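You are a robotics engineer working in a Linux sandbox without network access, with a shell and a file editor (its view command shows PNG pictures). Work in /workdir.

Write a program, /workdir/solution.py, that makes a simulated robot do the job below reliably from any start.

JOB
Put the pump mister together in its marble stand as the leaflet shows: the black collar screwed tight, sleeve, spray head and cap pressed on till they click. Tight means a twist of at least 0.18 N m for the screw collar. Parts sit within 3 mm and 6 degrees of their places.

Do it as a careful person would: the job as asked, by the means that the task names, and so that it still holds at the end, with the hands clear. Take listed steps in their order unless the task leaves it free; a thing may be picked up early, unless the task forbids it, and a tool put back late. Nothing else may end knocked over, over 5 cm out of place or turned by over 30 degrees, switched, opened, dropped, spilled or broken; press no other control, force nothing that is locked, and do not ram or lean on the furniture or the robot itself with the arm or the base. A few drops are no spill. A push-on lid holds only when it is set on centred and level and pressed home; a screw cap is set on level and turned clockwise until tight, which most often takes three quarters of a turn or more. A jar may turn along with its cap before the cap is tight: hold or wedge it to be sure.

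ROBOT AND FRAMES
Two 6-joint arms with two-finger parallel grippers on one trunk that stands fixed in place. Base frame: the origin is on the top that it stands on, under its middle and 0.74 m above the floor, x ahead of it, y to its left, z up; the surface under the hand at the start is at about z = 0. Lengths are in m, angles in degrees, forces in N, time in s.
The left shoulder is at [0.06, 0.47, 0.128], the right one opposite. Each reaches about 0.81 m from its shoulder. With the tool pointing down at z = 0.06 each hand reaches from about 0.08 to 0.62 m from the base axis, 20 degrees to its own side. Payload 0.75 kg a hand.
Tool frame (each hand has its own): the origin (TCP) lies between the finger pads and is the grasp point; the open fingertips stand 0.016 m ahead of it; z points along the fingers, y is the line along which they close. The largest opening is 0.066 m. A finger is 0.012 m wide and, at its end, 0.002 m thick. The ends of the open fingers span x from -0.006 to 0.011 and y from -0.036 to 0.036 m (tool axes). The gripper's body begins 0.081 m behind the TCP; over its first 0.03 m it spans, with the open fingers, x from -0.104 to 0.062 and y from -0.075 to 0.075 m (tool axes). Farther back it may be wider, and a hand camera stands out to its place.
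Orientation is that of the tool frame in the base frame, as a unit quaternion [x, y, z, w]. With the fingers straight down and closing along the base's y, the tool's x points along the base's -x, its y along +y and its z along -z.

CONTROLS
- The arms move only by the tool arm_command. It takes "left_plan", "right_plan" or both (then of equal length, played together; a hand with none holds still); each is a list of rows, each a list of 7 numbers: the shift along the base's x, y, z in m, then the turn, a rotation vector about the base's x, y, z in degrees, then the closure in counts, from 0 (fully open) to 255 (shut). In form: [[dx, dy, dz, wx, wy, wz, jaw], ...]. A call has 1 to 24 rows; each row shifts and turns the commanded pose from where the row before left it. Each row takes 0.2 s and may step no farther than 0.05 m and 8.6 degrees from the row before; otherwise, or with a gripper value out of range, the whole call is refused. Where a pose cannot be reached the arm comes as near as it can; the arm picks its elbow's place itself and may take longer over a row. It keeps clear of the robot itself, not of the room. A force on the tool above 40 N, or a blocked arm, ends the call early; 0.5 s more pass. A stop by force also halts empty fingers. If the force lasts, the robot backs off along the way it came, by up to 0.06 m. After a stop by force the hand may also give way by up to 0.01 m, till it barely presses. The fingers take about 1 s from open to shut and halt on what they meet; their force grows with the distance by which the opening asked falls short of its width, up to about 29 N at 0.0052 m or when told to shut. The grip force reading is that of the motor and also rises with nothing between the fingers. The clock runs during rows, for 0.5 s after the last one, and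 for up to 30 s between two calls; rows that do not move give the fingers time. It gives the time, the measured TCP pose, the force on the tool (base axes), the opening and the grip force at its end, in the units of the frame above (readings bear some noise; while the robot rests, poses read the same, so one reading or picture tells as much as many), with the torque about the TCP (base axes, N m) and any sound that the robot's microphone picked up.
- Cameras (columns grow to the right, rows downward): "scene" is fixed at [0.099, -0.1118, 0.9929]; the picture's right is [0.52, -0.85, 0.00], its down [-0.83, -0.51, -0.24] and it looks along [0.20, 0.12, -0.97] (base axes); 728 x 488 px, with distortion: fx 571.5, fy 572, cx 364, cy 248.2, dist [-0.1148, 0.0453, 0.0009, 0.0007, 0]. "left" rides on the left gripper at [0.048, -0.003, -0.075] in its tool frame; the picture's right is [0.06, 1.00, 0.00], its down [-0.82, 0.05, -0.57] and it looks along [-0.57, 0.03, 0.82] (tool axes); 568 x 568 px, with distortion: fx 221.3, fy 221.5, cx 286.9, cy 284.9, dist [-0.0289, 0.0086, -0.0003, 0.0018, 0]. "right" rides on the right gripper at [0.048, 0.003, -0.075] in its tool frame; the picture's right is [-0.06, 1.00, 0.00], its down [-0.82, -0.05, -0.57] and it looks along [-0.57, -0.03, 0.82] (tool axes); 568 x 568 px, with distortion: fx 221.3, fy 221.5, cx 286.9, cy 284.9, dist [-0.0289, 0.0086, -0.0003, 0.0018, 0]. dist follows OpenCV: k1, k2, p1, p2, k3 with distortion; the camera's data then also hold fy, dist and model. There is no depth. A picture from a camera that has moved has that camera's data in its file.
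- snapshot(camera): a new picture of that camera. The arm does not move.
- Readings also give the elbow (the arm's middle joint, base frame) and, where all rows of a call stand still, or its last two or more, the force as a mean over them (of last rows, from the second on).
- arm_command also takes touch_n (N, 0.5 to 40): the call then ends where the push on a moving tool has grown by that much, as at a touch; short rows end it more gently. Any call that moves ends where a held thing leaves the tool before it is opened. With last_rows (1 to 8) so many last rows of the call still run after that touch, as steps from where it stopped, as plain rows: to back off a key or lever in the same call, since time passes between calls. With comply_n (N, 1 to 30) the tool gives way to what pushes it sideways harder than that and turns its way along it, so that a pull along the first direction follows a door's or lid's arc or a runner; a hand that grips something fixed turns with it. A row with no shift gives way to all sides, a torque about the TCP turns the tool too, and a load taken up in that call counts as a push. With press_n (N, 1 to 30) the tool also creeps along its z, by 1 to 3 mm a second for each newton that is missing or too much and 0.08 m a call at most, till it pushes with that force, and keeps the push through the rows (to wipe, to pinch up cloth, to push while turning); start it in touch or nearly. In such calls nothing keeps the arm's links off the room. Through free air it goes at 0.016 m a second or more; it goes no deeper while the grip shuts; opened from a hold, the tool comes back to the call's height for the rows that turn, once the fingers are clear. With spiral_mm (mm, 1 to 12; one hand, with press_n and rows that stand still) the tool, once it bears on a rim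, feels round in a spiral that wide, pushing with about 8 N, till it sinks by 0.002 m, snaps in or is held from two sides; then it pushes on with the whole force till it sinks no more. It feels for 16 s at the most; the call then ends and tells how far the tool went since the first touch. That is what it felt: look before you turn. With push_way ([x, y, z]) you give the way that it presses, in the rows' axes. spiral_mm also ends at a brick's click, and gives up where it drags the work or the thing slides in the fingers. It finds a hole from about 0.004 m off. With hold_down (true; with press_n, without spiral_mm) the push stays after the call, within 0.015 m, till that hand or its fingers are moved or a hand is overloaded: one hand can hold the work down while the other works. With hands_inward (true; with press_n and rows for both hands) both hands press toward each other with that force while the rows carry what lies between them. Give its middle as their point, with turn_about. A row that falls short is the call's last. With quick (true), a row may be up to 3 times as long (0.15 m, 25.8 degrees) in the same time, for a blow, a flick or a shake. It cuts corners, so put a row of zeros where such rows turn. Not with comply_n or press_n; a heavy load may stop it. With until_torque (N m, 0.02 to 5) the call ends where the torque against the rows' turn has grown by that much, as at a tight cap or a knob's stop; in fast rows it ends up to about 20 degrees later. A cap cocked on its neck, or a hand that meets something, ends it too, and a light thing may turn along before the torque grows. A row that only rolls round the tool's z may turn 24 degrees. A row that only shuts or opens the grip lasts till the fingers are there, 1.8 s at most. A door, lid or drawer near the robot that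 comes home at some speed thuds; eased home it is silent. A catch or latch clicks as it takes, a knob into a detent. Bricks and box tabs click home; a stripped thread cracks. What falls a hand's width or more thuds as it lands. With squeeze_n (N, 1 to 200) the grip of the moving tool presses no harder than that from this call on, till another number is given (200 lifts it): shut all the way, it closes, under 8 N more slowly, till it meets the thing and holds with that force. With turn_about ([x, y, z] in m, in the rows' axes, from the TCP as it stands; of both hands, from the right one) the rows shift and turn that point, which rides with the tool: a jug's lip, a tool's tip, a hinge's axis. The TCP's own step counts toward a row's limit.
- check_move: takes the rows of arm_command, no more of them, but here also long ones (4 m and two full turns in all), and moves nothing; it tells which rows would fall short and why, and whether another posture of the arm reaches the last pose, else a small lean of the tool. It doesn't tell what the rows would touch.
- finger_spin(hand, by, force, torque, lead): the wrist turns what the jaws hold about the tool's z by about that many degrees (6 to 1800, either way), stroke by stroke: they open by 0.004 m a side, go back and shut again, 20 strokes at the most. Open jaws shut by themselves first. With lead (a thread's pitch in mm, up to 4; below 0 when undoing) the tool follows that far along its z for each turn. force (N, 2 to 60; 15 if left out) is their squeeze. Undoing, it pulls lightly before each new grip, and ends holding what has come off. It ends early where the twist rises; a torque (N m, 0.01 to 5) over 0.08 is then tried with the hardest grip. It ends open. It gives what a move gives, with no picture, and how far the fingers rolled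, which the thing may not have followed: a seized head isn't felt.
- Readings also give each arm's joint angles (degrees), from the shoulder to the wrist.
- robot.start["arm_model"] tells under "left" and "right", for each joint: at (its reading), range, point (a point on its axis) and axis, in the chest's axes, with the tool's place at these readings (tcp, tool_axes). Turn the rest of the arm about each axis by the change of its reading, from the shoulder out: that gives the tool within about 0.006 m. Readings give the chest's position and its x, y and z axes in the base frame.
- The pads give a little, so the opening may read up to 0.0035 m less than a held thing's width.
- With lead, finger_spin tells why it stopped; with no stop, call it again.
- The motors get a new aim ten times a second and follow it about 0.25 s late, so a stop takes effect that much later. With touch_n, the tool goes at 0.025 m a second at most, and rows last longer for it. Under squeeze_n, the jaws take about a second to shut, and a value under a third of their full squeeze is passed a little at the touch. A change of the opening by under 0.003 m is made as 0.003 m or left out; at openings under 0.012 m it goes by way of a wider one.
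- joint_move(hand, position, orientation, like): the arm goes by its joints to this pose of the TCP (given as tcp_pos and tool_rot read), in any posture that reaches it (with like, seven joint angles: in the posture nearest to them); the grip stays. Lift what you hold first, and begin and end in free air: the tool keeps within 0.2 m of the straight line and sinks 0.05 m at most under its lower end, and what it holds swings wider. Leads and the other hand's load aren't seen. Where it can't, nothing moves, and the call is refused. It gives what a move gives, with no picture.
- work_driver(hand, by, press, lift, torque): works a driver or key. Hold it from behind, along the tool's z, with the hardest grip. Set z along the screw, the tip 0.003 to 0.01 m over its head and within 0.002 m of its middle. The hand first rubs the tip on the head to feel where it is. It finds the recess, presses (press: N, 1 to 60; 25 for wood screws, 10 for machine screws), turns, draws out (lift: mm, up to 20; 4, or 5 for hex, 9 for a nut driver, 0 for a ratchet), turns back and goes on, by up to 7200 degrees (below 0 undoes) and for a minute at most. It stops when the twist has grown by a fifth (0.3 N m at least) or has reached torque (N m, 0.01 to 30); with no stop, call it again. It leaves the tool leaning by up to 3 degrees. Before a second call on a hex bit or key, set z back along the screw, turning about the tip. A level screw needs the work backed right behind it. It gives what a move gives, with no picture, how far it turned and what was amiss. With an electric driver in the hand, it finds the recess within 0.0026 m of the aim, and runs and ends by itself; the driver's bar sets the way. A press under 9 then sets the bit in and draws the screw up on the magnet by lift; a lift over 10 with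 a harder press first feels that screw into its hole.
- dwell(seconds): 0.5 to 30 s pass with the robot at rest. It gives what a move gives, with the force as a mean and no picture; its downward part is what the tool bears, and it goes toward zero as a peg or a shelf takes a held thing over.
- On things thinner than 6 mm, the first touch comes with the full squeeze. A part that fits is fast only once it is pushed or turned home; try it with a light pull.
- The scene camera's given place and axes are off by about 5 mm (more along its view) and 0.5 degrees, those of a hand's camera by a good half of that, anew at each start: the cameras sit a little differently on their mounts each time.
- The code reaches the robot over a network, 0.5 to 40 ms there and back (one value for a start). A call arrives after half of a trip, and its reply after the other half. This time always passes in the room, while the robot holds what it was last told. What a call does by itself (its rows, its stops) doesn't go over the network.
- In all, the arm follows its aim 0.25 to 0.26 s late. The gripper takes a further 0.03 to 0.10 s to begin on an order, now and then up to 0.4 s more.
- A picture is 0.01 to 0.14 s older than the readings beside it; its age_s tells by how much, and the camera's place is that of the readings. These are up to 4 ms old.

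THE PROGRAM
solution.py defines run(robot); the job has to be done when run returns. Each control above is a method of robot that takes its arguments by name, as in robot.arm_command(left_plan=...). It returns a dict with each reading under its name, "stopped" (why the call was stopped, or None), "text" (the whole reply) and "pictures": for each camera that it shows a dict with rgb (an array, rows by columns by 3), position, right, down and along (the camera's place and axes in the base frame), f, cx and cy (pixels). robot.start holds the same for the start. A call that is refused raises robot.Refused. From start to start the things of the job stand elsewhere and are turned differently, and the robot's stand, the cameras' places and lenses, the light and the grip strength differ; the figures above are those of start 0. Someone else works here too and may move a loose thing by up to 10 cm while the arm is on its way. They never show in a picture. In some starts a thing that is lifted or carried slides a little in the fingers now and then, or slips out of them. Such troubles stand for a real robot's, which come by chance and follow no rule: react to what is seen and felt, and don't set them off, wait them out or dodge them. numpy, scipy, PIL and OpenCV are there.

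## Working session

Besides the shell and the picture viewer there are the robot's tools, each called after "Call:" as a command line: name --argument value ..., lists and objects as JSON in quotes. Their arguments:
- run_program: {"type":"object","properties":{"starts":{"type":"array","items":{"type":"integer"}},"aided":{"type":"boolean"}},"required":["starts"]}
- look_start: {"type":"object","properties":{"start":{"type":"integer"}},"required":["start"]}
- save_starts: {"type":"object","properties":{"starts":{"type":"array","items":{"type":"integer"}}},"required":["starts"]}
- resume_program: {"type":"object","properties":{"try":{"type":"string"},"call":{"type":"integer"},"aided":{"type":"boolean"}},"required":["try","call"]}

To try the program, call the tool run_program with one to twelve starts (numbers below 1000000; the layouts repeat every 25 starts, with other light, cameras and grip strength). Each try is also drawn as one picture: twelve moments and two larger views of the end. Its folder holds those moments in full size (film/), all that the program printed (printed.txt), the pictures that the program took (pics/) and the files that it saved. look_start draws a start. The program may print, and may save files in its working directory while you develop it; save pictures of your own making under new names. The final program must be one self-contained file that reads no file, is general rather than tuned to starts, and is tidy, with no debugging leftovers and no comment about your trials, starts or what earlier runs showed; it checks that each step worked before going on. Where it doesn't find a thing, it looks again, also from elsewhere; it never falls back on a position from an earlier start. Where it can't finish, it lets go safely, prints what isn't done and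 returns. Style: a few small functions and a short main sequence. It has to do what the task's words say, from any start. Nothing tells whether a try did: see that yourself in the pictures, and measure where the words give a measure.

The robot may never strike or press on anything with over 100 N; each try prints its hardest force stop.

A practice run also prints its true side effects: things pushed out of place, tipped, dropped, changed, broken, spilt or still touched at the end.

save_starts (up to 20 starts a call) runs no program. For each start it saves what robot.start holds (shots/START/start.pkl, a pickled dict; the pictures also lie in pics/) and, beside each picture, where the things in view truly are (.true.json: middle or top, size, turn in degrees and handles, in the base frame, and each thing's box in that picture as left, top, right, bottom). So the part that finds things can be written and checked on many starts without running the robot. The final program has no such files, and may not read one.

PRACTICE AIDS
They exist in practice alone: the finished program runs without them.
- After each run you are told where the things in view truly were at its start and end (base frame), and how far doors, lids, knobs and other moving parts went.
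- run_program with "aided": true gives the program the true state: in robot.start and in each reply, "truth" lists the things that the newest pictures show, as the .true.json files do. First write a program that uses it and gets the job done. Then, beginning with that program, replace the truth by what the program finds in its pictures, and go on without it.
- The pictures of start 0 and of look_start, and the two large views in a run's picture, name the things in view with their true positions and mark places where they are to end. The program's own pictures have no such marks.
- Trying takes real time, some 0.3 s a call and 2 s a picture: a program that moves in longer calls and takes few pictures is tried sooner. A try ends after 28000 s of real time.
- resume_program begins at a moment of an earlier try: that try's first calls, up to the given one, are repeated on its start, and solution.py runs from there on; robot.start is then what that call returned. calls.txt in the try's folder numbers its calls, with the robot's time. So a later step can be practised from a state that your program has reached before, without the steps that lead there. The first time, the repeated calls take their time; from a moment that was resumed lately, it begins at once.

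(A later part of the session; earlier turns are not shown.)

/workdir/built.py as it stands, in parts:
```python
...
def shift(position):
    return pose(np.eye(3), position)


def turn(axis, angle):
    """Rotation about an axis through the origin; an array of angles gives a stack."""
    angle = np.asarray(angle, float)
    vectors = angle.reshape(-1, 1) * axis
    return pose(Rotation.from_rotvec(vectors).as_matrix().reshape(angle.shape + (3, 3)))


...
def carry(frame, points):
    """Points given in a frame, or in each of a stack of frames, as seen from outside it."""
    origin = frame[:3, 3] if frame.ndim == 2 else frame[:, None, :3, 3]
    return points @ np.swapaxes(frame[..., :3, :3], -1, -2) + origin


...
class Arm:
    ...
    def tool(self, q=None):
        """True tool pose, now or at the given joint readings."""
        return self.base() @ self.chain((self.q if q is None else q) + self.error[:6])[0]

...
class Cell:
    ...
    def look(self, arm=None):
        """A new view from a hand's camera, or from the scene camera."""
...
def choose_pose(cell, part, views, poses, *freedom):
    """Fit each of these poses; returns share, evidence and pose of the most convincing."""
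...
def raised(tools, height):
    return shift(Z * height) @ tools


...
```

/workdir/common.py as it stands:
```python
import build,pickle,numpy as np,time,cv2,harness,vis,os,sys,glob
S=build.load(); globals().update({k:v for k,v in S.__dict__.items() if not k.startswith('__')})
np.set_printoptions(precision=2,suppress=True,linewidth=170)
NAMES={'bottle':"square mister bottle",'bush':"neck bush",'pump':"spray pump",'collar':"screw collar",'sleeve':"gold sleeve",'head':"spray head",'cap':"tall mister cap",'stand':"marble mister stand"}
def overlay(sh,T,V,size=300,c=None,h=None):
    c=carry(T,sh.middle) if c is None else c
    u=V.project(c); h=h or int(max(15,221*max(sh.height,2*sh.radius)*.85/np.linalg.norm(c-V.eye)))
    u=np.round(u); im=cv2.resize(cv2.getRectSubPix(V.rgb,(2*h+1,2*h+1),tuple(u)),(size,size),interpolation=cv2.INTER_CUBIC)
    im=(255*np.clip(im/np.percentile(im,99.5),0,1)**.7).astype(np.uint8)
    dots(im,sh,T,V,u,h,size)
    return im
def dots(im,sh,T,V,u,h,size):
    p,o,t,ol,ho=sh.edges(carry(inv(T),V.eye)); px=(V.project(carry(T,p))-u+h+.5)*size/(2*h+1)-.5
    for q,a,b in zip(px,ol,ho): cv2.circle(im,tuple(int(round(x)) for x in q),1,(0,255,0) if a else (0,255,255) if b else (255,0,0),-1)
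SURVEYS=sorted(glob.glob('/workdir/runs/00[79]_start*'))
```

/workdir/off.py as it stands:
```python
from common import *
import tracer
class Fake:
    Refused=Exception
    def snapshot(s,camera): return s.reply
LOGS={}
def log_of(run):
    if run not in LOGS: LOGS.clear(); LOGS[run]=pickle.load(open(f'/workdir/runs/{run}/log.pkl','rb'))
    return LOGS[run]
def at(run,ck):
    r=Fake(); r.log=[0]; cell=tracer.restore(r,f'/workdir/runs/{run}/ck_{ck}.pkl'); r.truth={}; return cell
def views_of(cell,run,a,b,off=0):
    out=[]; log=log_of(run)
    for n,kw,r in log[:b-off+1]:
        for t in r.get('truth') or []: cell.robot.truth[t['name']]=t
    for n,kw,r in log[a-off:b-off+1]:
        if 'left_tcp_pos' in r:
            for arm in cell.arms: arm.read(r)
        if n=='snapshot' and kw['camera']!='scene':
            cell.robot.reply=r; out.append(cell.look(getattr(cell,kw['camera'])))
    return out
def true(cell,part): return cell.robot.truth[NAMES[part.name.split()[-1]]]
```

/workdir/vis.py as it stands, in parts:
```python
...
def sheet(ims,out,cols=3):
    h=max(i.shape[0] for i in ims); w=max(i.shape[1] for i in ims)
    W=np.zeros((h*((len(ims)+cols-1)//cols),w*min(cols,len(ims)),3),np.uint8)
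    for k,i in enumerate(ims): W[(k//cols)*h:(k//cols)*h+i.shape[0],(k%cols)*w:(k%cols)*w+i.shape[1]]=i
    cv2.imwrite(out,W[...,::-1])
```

```bash
cd /workdir; cat > t16.py <<'EOF'
from off import *
def load(f):
    cell,side,reply=pickle.load(open(f,'rb')); cell.robot=Fake(); cell.robot.reply=reply
    cell.left.error, cell.right.error = cell.error[:18], cell.error[18:36]
    arm=getattr(cell,side); T={t['name']:t for t in reply['truth']}
    return cell,arm,cell.look(arm),T
def measure(cell,arm,view,doubt,camera,withstand=False):
    work=cell.work(); top=work[-1]; P0=top.pose
    if withstand and top is not cell.stand: work=[cell.stand]+work
    a=fit(cell,work,[view],(8,6,4,3,2),np.array(doubt),view.camera if camera else None)[0]
    part=arm.load; pad,held=arm.tool()@shift(Z*(16.5-part.bite)*MM),part.pose; res=[]
    for slides,sway in (((0,),part.sway),((0,3,6,10),5)):
        poses=[raised(pad,-slide*MM)@turn(Y,side*sway*DEG)@inv(pad)@held for slide in slides for side in (0,-1,1)]
        res.append(choose_pose(cell,part,[view],poses,np.array([0.7,0.5,0.7,0.2,sway,0.5]),pad))
        if not WIDE: break
    return a,(top.pose-P0)[:3,3]/MM,res,held
WIDE=False
OPT={'cam':([1.5,1.5,.2,.01,.01,.01],True),'iso':([1.5,1.5,1.5,.01,.01,.01],False),'flat':([1.5,1.5,.5,.01,.01,1],False),'isoS':([1.5,1.5,1.5,.01,.01,.5],False,True),'flatS':([1.5,1.5,.5,.01,.01,.5],False,True)}
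if __name__=='__main__':
  E={k:[] for k in OPT}
  for f in sorted(glob.glob('ms/*.pkl')):
    if '029_start11' in f and int(f[:-4].split('_')[-1])>400: continue
    line=''
    for k,o in OPT.items():
        cell,arm,view,T=load(f); part=arm.load; top=cell.work()[-1]
        a,s,res,held=measure(cell,arm,view,*o)
        ref=[T[n] for n in (NAMES['sleeve'] if part.name in('spray head','cap') else NAMES['bottle'] if part.name!='bottle' else NAMES['stand'],) if n in T]
        t=T.get(NAMES[part.name.split()[-1]])
        if not ref or not t: continue
        refp=cell.parts[4] if part.name in('spray head','cap') else cell.parts[0] if part.name!='bottle' else cell.stand
        c=lambda p,at: carry(at,Z*(p.shape.outline[0,0]+p.shape.height/2))
        e=((c(part,res[0][2])-c(refp,refp.pose))-(np.array(t['centre'])-ref[0]['centre']))/MM
        E[k].append(e); line+=f' | {res[0][0]:.2f} '+' '.join(f'{x:4.1f}' for x in e)
    print(f[7:-4].ljust(12),part.name[-6:].ljust(6),f'{np.degrees(np.arccos(-arm.tool()[2,2])):3.0f}',line)
  for k in E: print(k,np.sqrt(np.mean(np.square(E[k]),0)),np.median(np.abs(E[k]),0))
EOF
time python3 t16.py
```

```text
start0_116   pump    30  | 0.45 -1.7  2.5  1.7 | 0.45 -1.7  2.5  1.8 | 0.45 -1.7  2.5  1.9 | 0.45 -1.6  2.3  1.3 | 0.45 -1.7  2.4  1.7
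start0_217   collar   0  | 0.70 -0.3 -0.5  1.5 | 0.70 -0.2 -0.3  0.8 | 0.70 -0.3 -0.4  1.4 | 0.70 -0.2 -0.0  0.1 | 0.70 -0.3 -0.2  1.1
start0_280   sleeve  10  | 0.77 -0.8 -0.3  1.2 | 0.77 -0.8 -0.2  1.0 | 0.77 -0.8 -0.2  1.1 | 0.77 -0.5  0.1  1.1 | 0.77 -0.5  0.1  1.1
start0_324   y head   1  | 0.71  0.3  0.0 -0.7 | 0.71  0.4  0.1 -1.2 | 0.71  0.3  0.0 -0.6 | 0.71  0.6  0.3 -1.7 | 0.71  0.4  0.1 -0.7
start0_354   cap      1  | 0.90  0.7 -0.4 -0.7 | 0.90  0.7 -0.4 -0.8 | 0.90  0.7 -0.4 -0.7 | 0.90  1.0 -0.0 -2.0 | 0.90  0.7 -0.3 -0.9
start0_53    bottle  20  | 0.41 -0.3 -1.0  5.0 | 0.41 -0.3 -1.3  4.4 | 0.41 -0.1 -1.1  4.7 | 0.41 -0.3 -1.3  4.4 | 0.41 -0.2 -1.2  4.7
start0_84    k bush  19  | 0.68  1.3 -0.3  0.1 | 0.68  1.3 -0.2  0.3 | 0.68  1.2 -0.2  0.5 | 0.68  2.1 -0.8 -0.8 | 0.68  1.8 -0.4  0.2
start11_108  k bush   0  | 0.77  0.3 -0.1  1.7 | 0.77  0.4  0.0  1.1 | 0.77  0.4 -0.0  1.2 | 0.77  0.4  0.1  0.9 | 0.77  0.4 -0.0  1.1
start11_137  pump    38  | 0.52 -0.8 -1.5  1.4 | 0.52 -0.8 -1.6  1.6 | 0.52 -0.8 -1.5  1.4 | 0.52 -0.7 -1.4  1.1 | 0.52 -0.7 -1.5  1.3
start11_213  collar   0  | 0.77 -0.9 -0.3  1.0 | 0.77 -0.8 -0.2  0.3 | 0.77 -0.9 -0.3  1.0 | 0.77 -0.6  0.0 -0.4 | 0.77 -0.8 -0.3  0.9
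start11_269  sleeve   0  | 0.63  0.0 -0.8  1.5 | 0.63  0.1 -0.8  1.2 | 0.63  0.1 -0.8  1.2 | 0.63  0.1 -0.6  1.0 | 0.63  0.1 -0.7  1.2
start11_369  y head  60  | 0.81 -3.6  2.3 -0.1 | 0.81 -2.8  1.9  0.2 | 0.81 -3.0  1.9  0.2 | 0.81 -2.9  1.9  0.2 | 0.81 -2.9  2.0  0.2
start11_382  y head  59  | 0.78 -4.9  1.6 -0.4 | 0.78 -4.3  1.2 -0.2 | 0.78 -4.4  1.2 -0.2 | 0.78 -4.3  1.2 -0.2 | 0.78 -4.4  1.3 -0.2
start11_398  y head  59  | 0.75 -3.7  1.5 -0.6 | 0.75 -3.2  1.2 -0.4 | 0.75 -3.2  1.2 -0.4 | 0.75 -3.2  1.2 -0.3 | 0.75 -3.3  1.3 -0.4
start11_50   bottle  20  | 0.62  0.2 -1.8 -0.8 | 0.62  0.2 -1.8 -1.1 | 0.62  0.3 -1.8 -0.7 | 0.62  0.2 -1.8 -1.0 | 0.62  0.2 -1.8 -0.7
start14_111  pump    30  | 0.38 -0.3  0.7  2.3 | 0.38 -0.4  1.0  2.8 | 0.38 -0.5  1.3  3.3 | 0.38 -0.3  0.8  2.5 | 0.38 -0.5  1.1  3.2
start14_212  collar   0  | 0.83  0.1  0.4  1.3 | 0.83  0.1  0.4  1.4 | 0.83  0.0  0.4  1.5 | 0.83  0.3  0.4  0.6 | 0.83  0.2  0.3  1.3
start14_272  sleeve  10  | 0.74 -0.4  0.4  0.9 | 0.74 -0.5  0.4  1.2 | 0.74 -0.5  0.3  1.4 | 0.74 -0.5  0.4  1.1 | 0.74 -0.6  0.4  1.4
start14_315  y head   9  | 0.49  0.6  1.1 -0.7 | 0.49  0.6  1.1 -0.6 | 0.49  0.4  0.8  0.2 | 0.49  0.6  1.2 -0.7 | 0.49  0.4  1.0 -0.0
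start14_351  cap     10  | 0.77  0.9  0.4 -1.1 | 0.77  0.9  0.4 -0.9 | 0.77  0.7  0.2  0.1 | 0.77  1.1  0.7 -1.1 | 0.77  0.9  0.5 -0.0
start14_50   bottle  10  | 0.70  0.3  0.4  2.1 | 0.70  0.3  0.4  1.9 | 0.70  0.3  0.3  1.6 | 0.70  0.2  0.4  1.9 | 0.70  0.3  0.4  1.6
start14_88   k bush  19  | 0.72 -0.4  0.6  1.7 | 0.72 -0.3  0.4  1.5 | 0.72 -0.2  0.4  1.3 | 0.72 -0.2  0.4  1.4 | 0.72 -0.2  0.3  1.3
start16_111  pump    30  | 0.49  0.5 -0.5  0.5 | 0.49  0.4 -0.4  0.8 | 0.49  0.4 -0.4  1.0 | 0.49  0.5 -0.6  0.4 | 0.49  0.4 -0.4  0.9
start16_213  collar   0  | 0.67  0.6  1.0  0.2 | 0.67  0.7  1.2 -0.8 | 0.67  0.6  1.1 -0.0 | 0.67  0.7  1.2 -0.6 | 0.67  0.7  1.1 -0.1
start16_270  sleeve   0  | 0.60 -0.5 -0.2  0.7 | 0.60 -0.5 -0.2  0.7 | 0.60 -0.5 -0.2  0.9 | 0.60 -0.4  0.0  0.3 | 0.60 -0.4 -0.1  0.8
start16_320  y head  60  | 0.57 -2.1  1.5 -0.2 | 0.57 -1.1  0.8  0.4 | 0.57 -0.6  0.2  0.7 | 0.57 -1.1  0.7  0.4 | 0.57 -0.6  0.2  0.7
start16_347  cap      1  | 0.82  0.8 -0.5 -1.2 | 0.82  0.8 -0.5 -1.3 | 0.82  0.6 -0.6 -0.5 | 0.82  1.1 -0.2 -1.9 | 0.82  1.0 -0.4 -0.7
start16_51   bottle  19  | 0.67  0.2  1.0  0.2 | 0.67  0.2  1.0  0.3 | 0.67  0.2  1.0  0.5 | 0.67  0.2  1.0  0.3 | 0.67  0.2  1.0  0.5
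start16_86   k bush  19  | 0.75  0.2 -0.4  0.0 | 0.75  0.3 -0.6 -0.3 | 0.75  0.1 -0.3  0.3 | 0.75  0.4 -0.9 -0.6 | 0.75  0.2 -0.6  0.0
start1_109   k bush  19  | 0.73 -0.0 -0.3  1.0 | 0.73 -0.0 -0.2  1.1 | 0.73 -0.1 -0.2  1.1 | 0.73  0.3 -0.7  0.3 | 0.73  0.2 -0.5  0.8
start1_138   pump    30  | 0.43  0.3 -1.1 -0.2 | 0.43  0.3 -1.2 -0.5 | 0.43  0.2 -1.0  0.1 | 0.43  0.4 -1.4 -0.7 | 0.43  0.3 -1.1  0.0
start1_240   collar   1  | 0.69 -0.1  0.1  0.0 | 0.69 -0.1  0.1  0.6 | 0.69 -0.1  0.1  0.1 | 0.69 -0.1  0.1  0.3 | 0.69 -0.1  0.1  0.1
start1_295   sleeve   1  | 0.69 -0.5  0.0  1.9 | 0.69 -0.5 -0.0  2.2 | 0.69 -0.5  0.0  1.9 | 0.69 -0.5  0.2  1.8 | 0.69 -0.5  0.2  1.9
start1_389   y head   0  | 0.61  1.0 -0.1  2.5 | 0.61  1.1  0.2  1.3 | 0.61  1.2  0.4  0.3 | 0.61  1.1  0.1  1.4 | 0.61  1.2  0.3  0.4
start1_422   cap     20  | 0.66 -1.3 -1.1  4.0 | 0.66 -0.4 -0.0  1.2 | 0.66 -0.2  0.1  0.6 | 0.66 -0.4 -0.0  1.3 | 0.66 -0.2  0.2  0.6
start1_501   cap      0  | 0.87 -0.1  0.1  2.1 | 0.87  0.1  0.3  0.4 | 0.87  0.2  0.4 -0.2 | 0.87  0.2  0.3  0.4 | 0.87  0.3  0.4 -0.2
start1_52    bottle  10  | 0.62 -0.3  1.0  0.9 | 0.62 -0.1  0.9  0.0 | 0.62 -0.1  1.0  0.4 | 0.62 -0.1  0.9  0.1 | 0.62 -0.1  1.0  0.4
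start3_109   k bush  37  | 0.74 -0.2 -0.8  0.6 | 0.74 -0.3 -0.8  0.7 | 0.74 -0.2 -0.7  0.6 | 0.74 -0.0 -0.5  0.3 | 0.74 -0.1 -0.6  0.4
start3_139   pump    37  | 0.44 -1.0 -1.0  0.8 | 0.44 -1.0 -0.9  0.7 | 0.44 -0.9 -0.9  0.7 | 0.44 -1.0 -0.9  0.7 | 0.44 -1.0 -0.9  0.7
start3_212   collar   0  | 0.83 -0.4  0.3  0.4 | 0.83 -0.3  0.5 -0.1 | 0.83 -0.4  0.3  0.7 | 0.83 -0.1  0.8 -1.0 | 0.83 -0.4  0.3  0.6
start3_267   sleeve   1  | 0.61 -0.3  0.2  1.1 | 0.61 -0.4  0.1  1.6 | 0.61 -0.4  0.2  1.4 | 0.61 -0.2  0.4  0.8 | 0.61 -0.3  0.3  1.2
start3_313   y head   1  | 0.34  0.3  1.0 -0.9 | 0.34  0.3  1.0 -0.5 | 0.34  0.2  1.0 -0.5 | 0.34  0.4  1.1 -0.9 | 0.34  0.3  1.0 -0.5
start3_340   cap      0  | 0.89  0.3 -0.8 -0.7 | 0.89  0.3 -0.8 -0.9 | 0.89  0.3 -0.8 -0.7 | 0.89  0.3 -0.6 -1.2 | 0.89  0.2 -0.6 -0.8
start3_73    bottle  60  | 0.69  1.1  0.7  1.0 | 0.69  1.1  0.7  0.8 | 0.69  1.1  0.7  0.8 | 0.69  1.1  0.7  0.8 | 0.69  1.1  0.7  0.8
cam [1.27 0.95 1.49] [0.41 0.57 0.93]
iso [1.1  0.88 1.26] [0.43 0.48 0.81]
flat [1.1  0.86 1.25] [0.4  0.38 0.7 ]
isoS [1.13 0.88 1.23] [0.43 0.67 0.84]
flatS [1.13 0.86 1.21] [0.39 0.44 0.69]
real	1m6.658s
user	1m6.249s
sys	0m0.332s
```

```bash
cd /workdir; cat > t17.py <<'EOF'
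import t16
from t16 import *
t16.WIDE=True
ims=[]
for f in sys.argv[1:]:
    cell,arm,view,T=load(f'ms/029_start{f}.pkl'); part=arm.load
    a,s,res,held=measure(cell,arm,view,*OPT['flat']); c=part.centre
    for at in (held,res[0][2],res[1][2]): ims.append(overlay(part.shape,at,view,330,c,34 if 'head' in part.name else None))
    print(f,[ (round(r[0],2),round(r[1],1),(inv(arm.tool())@r[2]-inv(arm.tool())@held)[:3,3]/MM) for r in res])
vis.sheet(ims,'v/a.png',6)
EOF
python3 t17.py 3_313 14_315 0_324 1_389
```

```text
3_313 [(np.float64(0.34), np.float64(-3.6), array([-0.24, -0.29, -0.17])), (np.float64(0.65), np.float64(6.0), array([ 0.81, -0.86, -0.37]))]
14_315 [(np.float64(0.49), np.float64(1.1), array([ 0.05,  0.23, -0.03])), (np.float64(0.75), np.float64(9.2), array([ 1.35,  0.68, -0.15]))]
0_324 [(np.float64(0.71), np.float64(7.7), array([-0.38, -0.32, -0.36])), (np.float64(0.83), np.float64(11.7), array([ 0.27, -0.31, -0.41]))]
1_389 [(np.float64(0.61), np.float64(4.9), array([-0.12,  0.56,  0.01])), (np.float64(0.72), np.float64(8.2), array([ 1.03,  0.73, -0.16]))]
```

View /workdir/v/a.png

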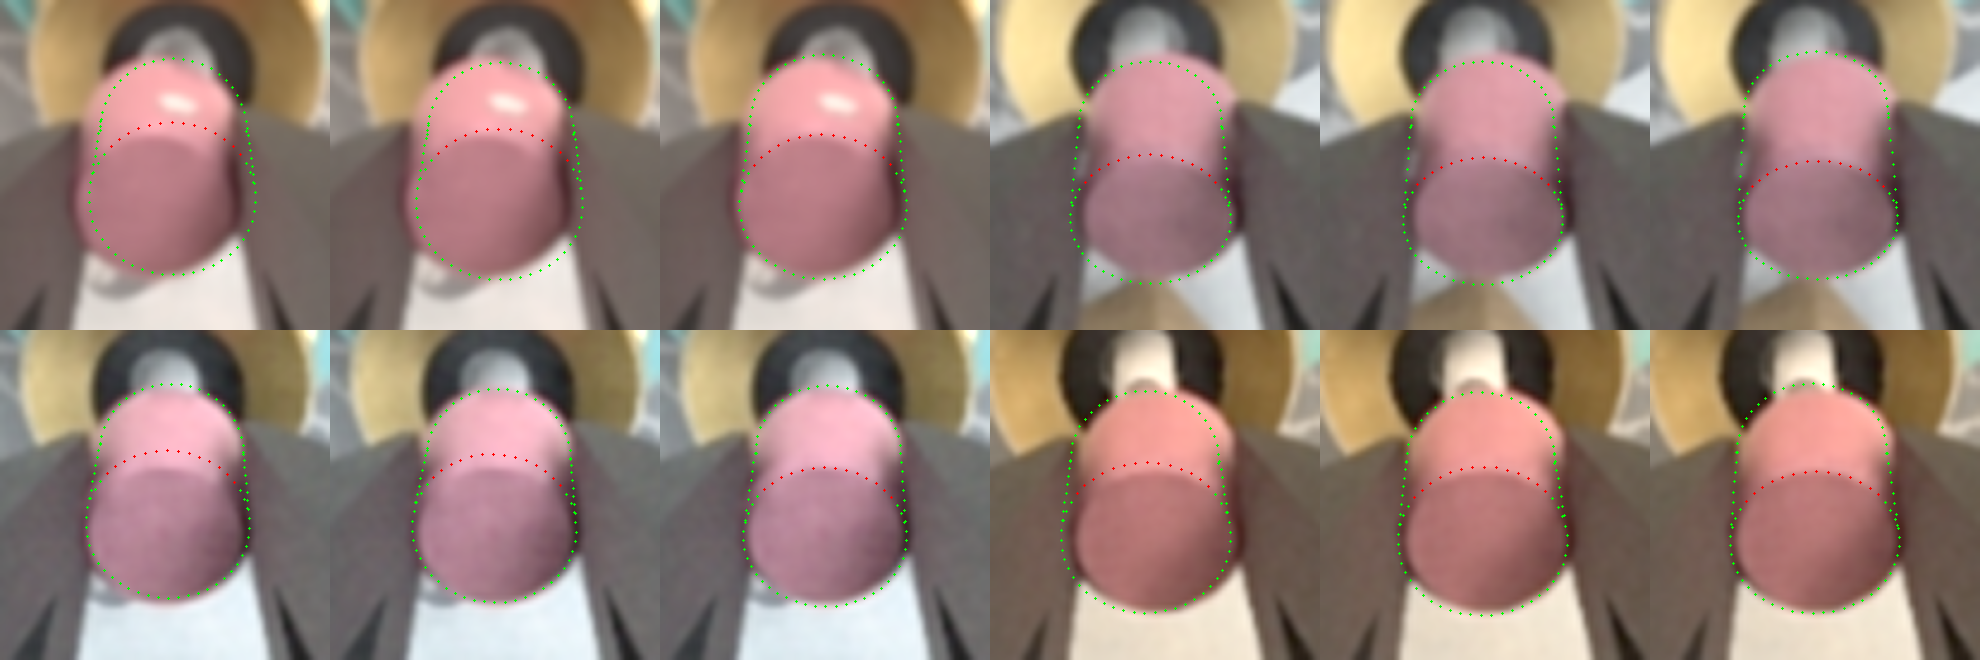

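```bash
cd /workdir; cat > t18.py <<'EOF'
from t16 import *
OPTS={'a':[.7,.5,.7],'b':[1,1,1],'c':[1.5,1.5,1],'d':[1.5,1.5,.5]}
E={k:[] for k in OPTS}
for f in sorted(glob.glob('ms/*.pkl'),key=lambda f:load(f)[1].load.name):
    if '029_start11' in f and int(f[:-4].split('_')[-1])>380: continue
    cell,arm,view,T=load(f); part=arm.load; line=''
    fit(cell,cell.work(),[view],(8,6,4,3,2),np.array([1.5,1.5,.5,.01,.01,1]))
    pad,held=arm.tool()@shift(Z*(16.5-part.bite)*MM),part.pose
    refp=cell.parts[4] if part.name in('spray head','cap') else cell.parts[0] if part.name!='bottle' else cell.stand
    ref=T.get(NAMES[refp.name]); t=T.get(NAMES[part.name.split()[-1]])
    if not ref or not t: continue
    c=lambda p,at: carry(at,Z*(p.shape.outline[0,0]+p.shape.height/2))
    for k,o in OPTS.items():
        sway=part.sway
        poses=[pad@turn(Y,side*sway*DEG)@inv(pad)@held for side in (0,-1,1)]
        s,ev,at=choose_pose(cell,part,[view],poses,np.array([*o,0.2,sway,0.5]),pad)
        e=((c(part,at)-c(refp,refp.pose))-(np.array(t['centre'])-ref['centre']))/MM
        if np.arccos(-arm.tool()[2,2])<.9 and '0_53' not in f: E[k].append(e)
        line+=f' | {s:.2f} '+' '.join(f'{x:4.1f}' for x in e)+f' t{np.degrees(np.arccos(at[2,2])):.0f}'
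    print(f[12:-4].ljust(7),part.name[-6:].ljust(6),f'{np.degrees(np.arccos(-arm.tool()[2,2])):3.0f}',t['tilt'],line)
for k in E: print(k,np.sqrt(np.mean(np.square(E[k]),0)),np.median(np.abs(E[k]),0))
EOF
time python3 t18.py
```

```text
3_73    bottle  60 0  | 0.69  1.1  0.7  0.8 t1 | 0.68  1.0  0.7  1.0 t1 | 0.68  1.0  0.7  1.0 t1 | 0.69  1.1  0.7  0.8 t1
0_53    bottle  20 2  | 0.41 -0.1 -1.1  4.7 t0 | 0.46 -0.3 -0.8  3.7 t1 | 0.54 -0.3 -0.1  3.0 t2 | 0.46 -0.3 -0.2  3.9 t2
1_52    bottle  10 0  | 0.62 -0.1  1.0  0.4 t0 | 0.62 -0.1  1.1  0.3 t0 | 0.61 -0.1  1.1  0.3 t0 | 0.61 -0.1  1.2  0.3 t0
16_51   bottle  19 0  | 0.67  0.2  1.0  0.5 t0 | 0.68  0.2  1.1  0.6 t0 | 0.68  0.2  1.1  0.6 t0 | 0.65  0.4 -0.1 -0.8 t0
11_50   bottle  20 0  | 0.62  0.3 -1.8 -0.7 t0 | 0.61  0.3 -1.8 -0.6 t0 | 0.62  0.3 -1.7 -0.6 t0 | 0.61  0.3 -1.9 -0.7 t0
14_50   bottle  10 1  | 0.70  0.3  0.3  1.6 t1 | 0.70  0.3  0.4  1.3 t1 | 0.70  0.3  0.5  1.2 t1 | 0.69  0.3  0.2  1.9 t1
1_501   cap      0 0  | 0.87  0.2  0.4 -0.2 t0 | 0.87  0.2  0.4 -0.3 t0 | 0.87  0.2  0.4 -0.3 t0 | 0.87  0.2  0.4 -0.3 t0
16_347  cap      1 1  | 0.82  0.6 -0.6 -0.5 t1 | 0.82  0.6 -0.6 -0.5 t0 | 0.82  0.6 -0.5 -0.6 t0 | 0.82  0.7 -0.5 -0.7 t0
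1_422   cap     20 1  | 0.66 -0.2  0.1  0.6 t0 | 0.66 -0.3  0.0  0.8 t0 | 0.66 -0.3  0.0  0.8 t0 | 0.67 -0.1  0.3  0.4 t0
14_351  cap     10 0  | 0.77  0.7  0.2  0.1 t0 | 0.76  0.7  0.2  0.1 t0 | 0.76  0.6  0.2  0.2 t0 | 0.76  0.7  0.2  0.1 t0
0_354   cap      1 1  | 0.90  0.7 -0.4 -0.7 t0 | 0.90  0.7 -0.4 -0.8 t0 | 0.90  0.7 -0.4 -0.8 t0 | 0.89  0.6 -0.5 -0.5 t0
3_340   cap      0 0  | 0.89  0.3 -0.8 -0.7 t0 | 0.89  0.3 -0.7 -0.8 t0 | 0.89  0.3 -0.8 -0.7 t0 | 0.89  0.3 -0.8 -0.6 t0
0_217   collar   0 0  | 0.70 -0.3 -0.4  1.4 t1 | 0.72 -0.2 -0.3  1.3 t1 | 0.72 -0.2 -0.3  1.2 t1 | 0.71 -0.2 -0.3  1.2 t1
11_213  collar   0 1  | 0.77 -0.9 -0.3  1.0 t1 | 0.77 -0.9 -0.3  1.0 t1 | 0.77 -0.9 -0.2  0.9 t1 | 0.77 -0.9 -0.2  0.9 t1
14_212  collar   0 0  | 0.83  0.0  0.4  1.5 t2 | 0.84 -0.0  0.4  1.5 t2 | 0.84 -0.0  0.4  1.4 t2 | 0.84  0.0  0.5  1.2 t2
16_213  collar   0 0  | 0.67  0.6  1.1 -0.0 t1 | 0.68  0.6  1.1  0.1 t1 | 0.67  0.6  1.1 -0.0 t1 | 0.67  0.7  1.2 -0.2 t1
1_240   collar   1 0  | 0.69 -0.1  0.1  0.1 t1 | 0.70 -0.2 -0.0  0.5 t1 | 0.70 -0.2 -0.0  0.5 t1 | 0.70 -0.1  0.2 -0.1 t1
3_212   collar   0 0  | 0.83 -0.4  0.3  0.7 t2 | 0.83 -0.4  0.3  0.6 t2 | 0.83 -0.4  0.3  0.5 t2 | 0.82 -0.3  0.4  0.5 t2
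0_84    k bush  19 2  | 0.68  1.2 -0.2  0.5 t1 | 0.73  0.9  0.0  0.9 t2 | 0.73  0.8  0.1  1.0 t2 | 0.70  1.1 -0.2  0.6 t2
3_109   k bush  37 2  | 0.74 -0.2 -0.7  0.6 t1 | 0.75 -0.4 -1.0  0.8 t1 | 0.75 -0.4 -1.0  0.8 t1 | 0.74  0.0 -0.5  0.4 t1
14_88   k bush  19 1  | 0.72 -0.2  0.4  1.3 t2 | 0.72 -0.1  0.6  1.5 t2 | 0.73 -0.1  0.5  1.4 t2 | 0.72  0.1  0.1  1.1 t2
16_86   k bush  19 2  | 0.75  0.1 -0.3  0.3 t2 | 0.75  0.0 -0.2  0.4 t2 | 0.75  0.1 -0.3  0.3 t2 | 0.72  0.3 -0.5  0.0 t2
1_109   k bush  19 1  | 0.73 -0.1 -0.2  1.1 t2 | 0.76 -0.1  0.0  1.3 t2 | 0.76 -0.1  0.0  1.3 t2 | 0.75  0.1 -0.2  1.0 t2
11_108  k bush   0 0  | 0.77  0.4 -0.0  1.2 t0 | 0.77  0.4 -0.1  1.3 t0 | 0.77  0.4 -0.0  1.2 t0 | 0.78  0.5  0.1  0.9 t0
3_139   pump    37 2  | 0.44 -0.9 -0.9  0.7 t1 | 0.45 -0.7 -0.8  0.5 t1 | 0.43 -0.7 -0.9  0.4 t1 | 0.42  0.1 -0.2  0.5 t3
14_111  pump    30 1  | 0.38 -0.5  1.3  3.3 t0 | 0.45 -0.4  1.0  0.8 t1 | 0.45 -1.6  3.9  1.0 t3 | 0.42 -0.6  1.9  1.5 t2
1_138   pump    30 1  | 0.43  0.2 -1.0  0.1 t2 | 0.43  0.2 -1.1  0.0 t2 | 0.43  0.2 -1.1  0.0 t2 | 0.43  0.2 -1.0  0.1 t2
16_111  pump    30 0  | 0.49  0.4 -0.4  1.0 t0 | 0.48  0.4 -0.4  1.0 t0 | 0.48  0.5 -0.5  0.9 t0 | 0.48  0.5 -0.6  0.8 t0
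0_116   pump    30 0  | 0.45 -1.7  2.5  1.9 t5 | 0.46  0.1 -0.6  1.8 t1 | 0.46  0.1 -0.6  1.8 t1 | 0.45  0.2 -0.8  1.6 t1
11_137  pump    38 1  | 0.52 -0.8 -1.5  1.4 t0 | 0.52 -0.6 -1.4  1.2 t0 | 0.52 -0.6 -1.4  1.2 t0 | 0.52 -0.8 -1.8  1.6 t0
3_267   sleeve   1 1  | 0.61 -0.4  0.2  1.4 t0 | 0.60 -0.4  0.2  1.4 t1 | 0.60 -0.3  0.2  1.3 t1 | 0.61 -0.2  0.4  1.0 t0
0_280   sleeve  10 0  | 0.77 -0.8 -0.2  1.1 t0 | 0.76 -0.8 -0.3  1.1 t0 | 0.76 -0.8 -0.3  1.1 t0 | 0.77 -0.7 -0.2  1.0 t0
11_269  sleeve   0 0  | 0.63  0.1 -0.8  1.2 t0 | 0.64 -0.2 -1.1  1.9 t0 | 0.71 -0.4 -1.4  2.3 t1 | 0.62  0.2 -0.7  1.0 t0
14_272  sleeve  10 0  | 0.74 -0.5  0.3  1.4 t0 | 0.74 -0.6  0.3  1.5 t0 | 0.74 -0.6  0.3  1.5 t0 | 0.75 -0.5  0.4  1.3 t0
16_270  sleeve   0 1  | 0.60 -0.5 -0.2  0.9 t0 | 0.60 -0.6 -0.3  1.2 t1 | 0.60 -0.6 -0.3  1.2 t1 | 0.60 -0.5 -0.1  0.8 t0
1_295   sleeve   1 0  | 0.69 -0.5  0.0  1.9 t0 | 0.69 -0.6 -0.2  2.3 t0 | 0.70 -0.7 -0.3  2.4 t0 | 0.69 -0.5  0.0  1.9 t0
11_369  y head  60 0  | 0.81 -3.0  1.9  0.2 t1 | 0.81 -3.1  2.3  0.1 t1 | 0.81 -3.1  2.4  0.2 t1 | 0.78 -2.6  2.1  0.2 t1
16_320  y head  60 0  | 0.57 -0.6  0.2  0.7 t1 | 0.58 -0.3  0.5  0.7 t1 | 0.58 -0.1  0.4  0.7 t1 | 0.59 -0.0  0.3  0.7 t1
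0_324   y head   1 1  | 0.71  0.3  0.0 -0.6 t0 | 0.71  0.3 -0.1 -0.5 t0 | 0.71  0.3 -0.0 -0.5 t0 | 0.71  0.4  0.1 -0.9 t0
14_315  y head   9 3  | 0.49  0.4  0.8  0.2 t1 | 0.73 -0.8  0.6 -0.0 t0 | 0.73 -0.9  0.5  0.1 t0 | 0.73 -0.9  0.5  0.1 t0
3_313   y head   1 1  | 0.34  0.2  1.0 -0.5 t1 | 0.57  0.9  0.0 -0.3 t1 | 0.57  0.9  0.0 -0.3 t0 | 0.56  1.0  0.1 -0.5 t1
1_389   y head   0 2  | 0.61  1.2  0.4  0.3 t1 | 0.67  0.4  0.2  0.6 t0 | 0.65  0.4  0.2  0.6 t0 | 0.67  0.4  0.3  0.4 t0
a [0.59 0.8  1.1 ] [0.37 0.37 0.7 ]
b [0.5  0.68 1.03] [0.38 0.38 0.77]
c [0.56 0.93 1.04] [0.38 0.38 0.77]
d [0.5  0.71 0.92] [0.36 0.38 0.75]
real	0m34.513s
user	0m34.369s
sys	0m0.211s
```

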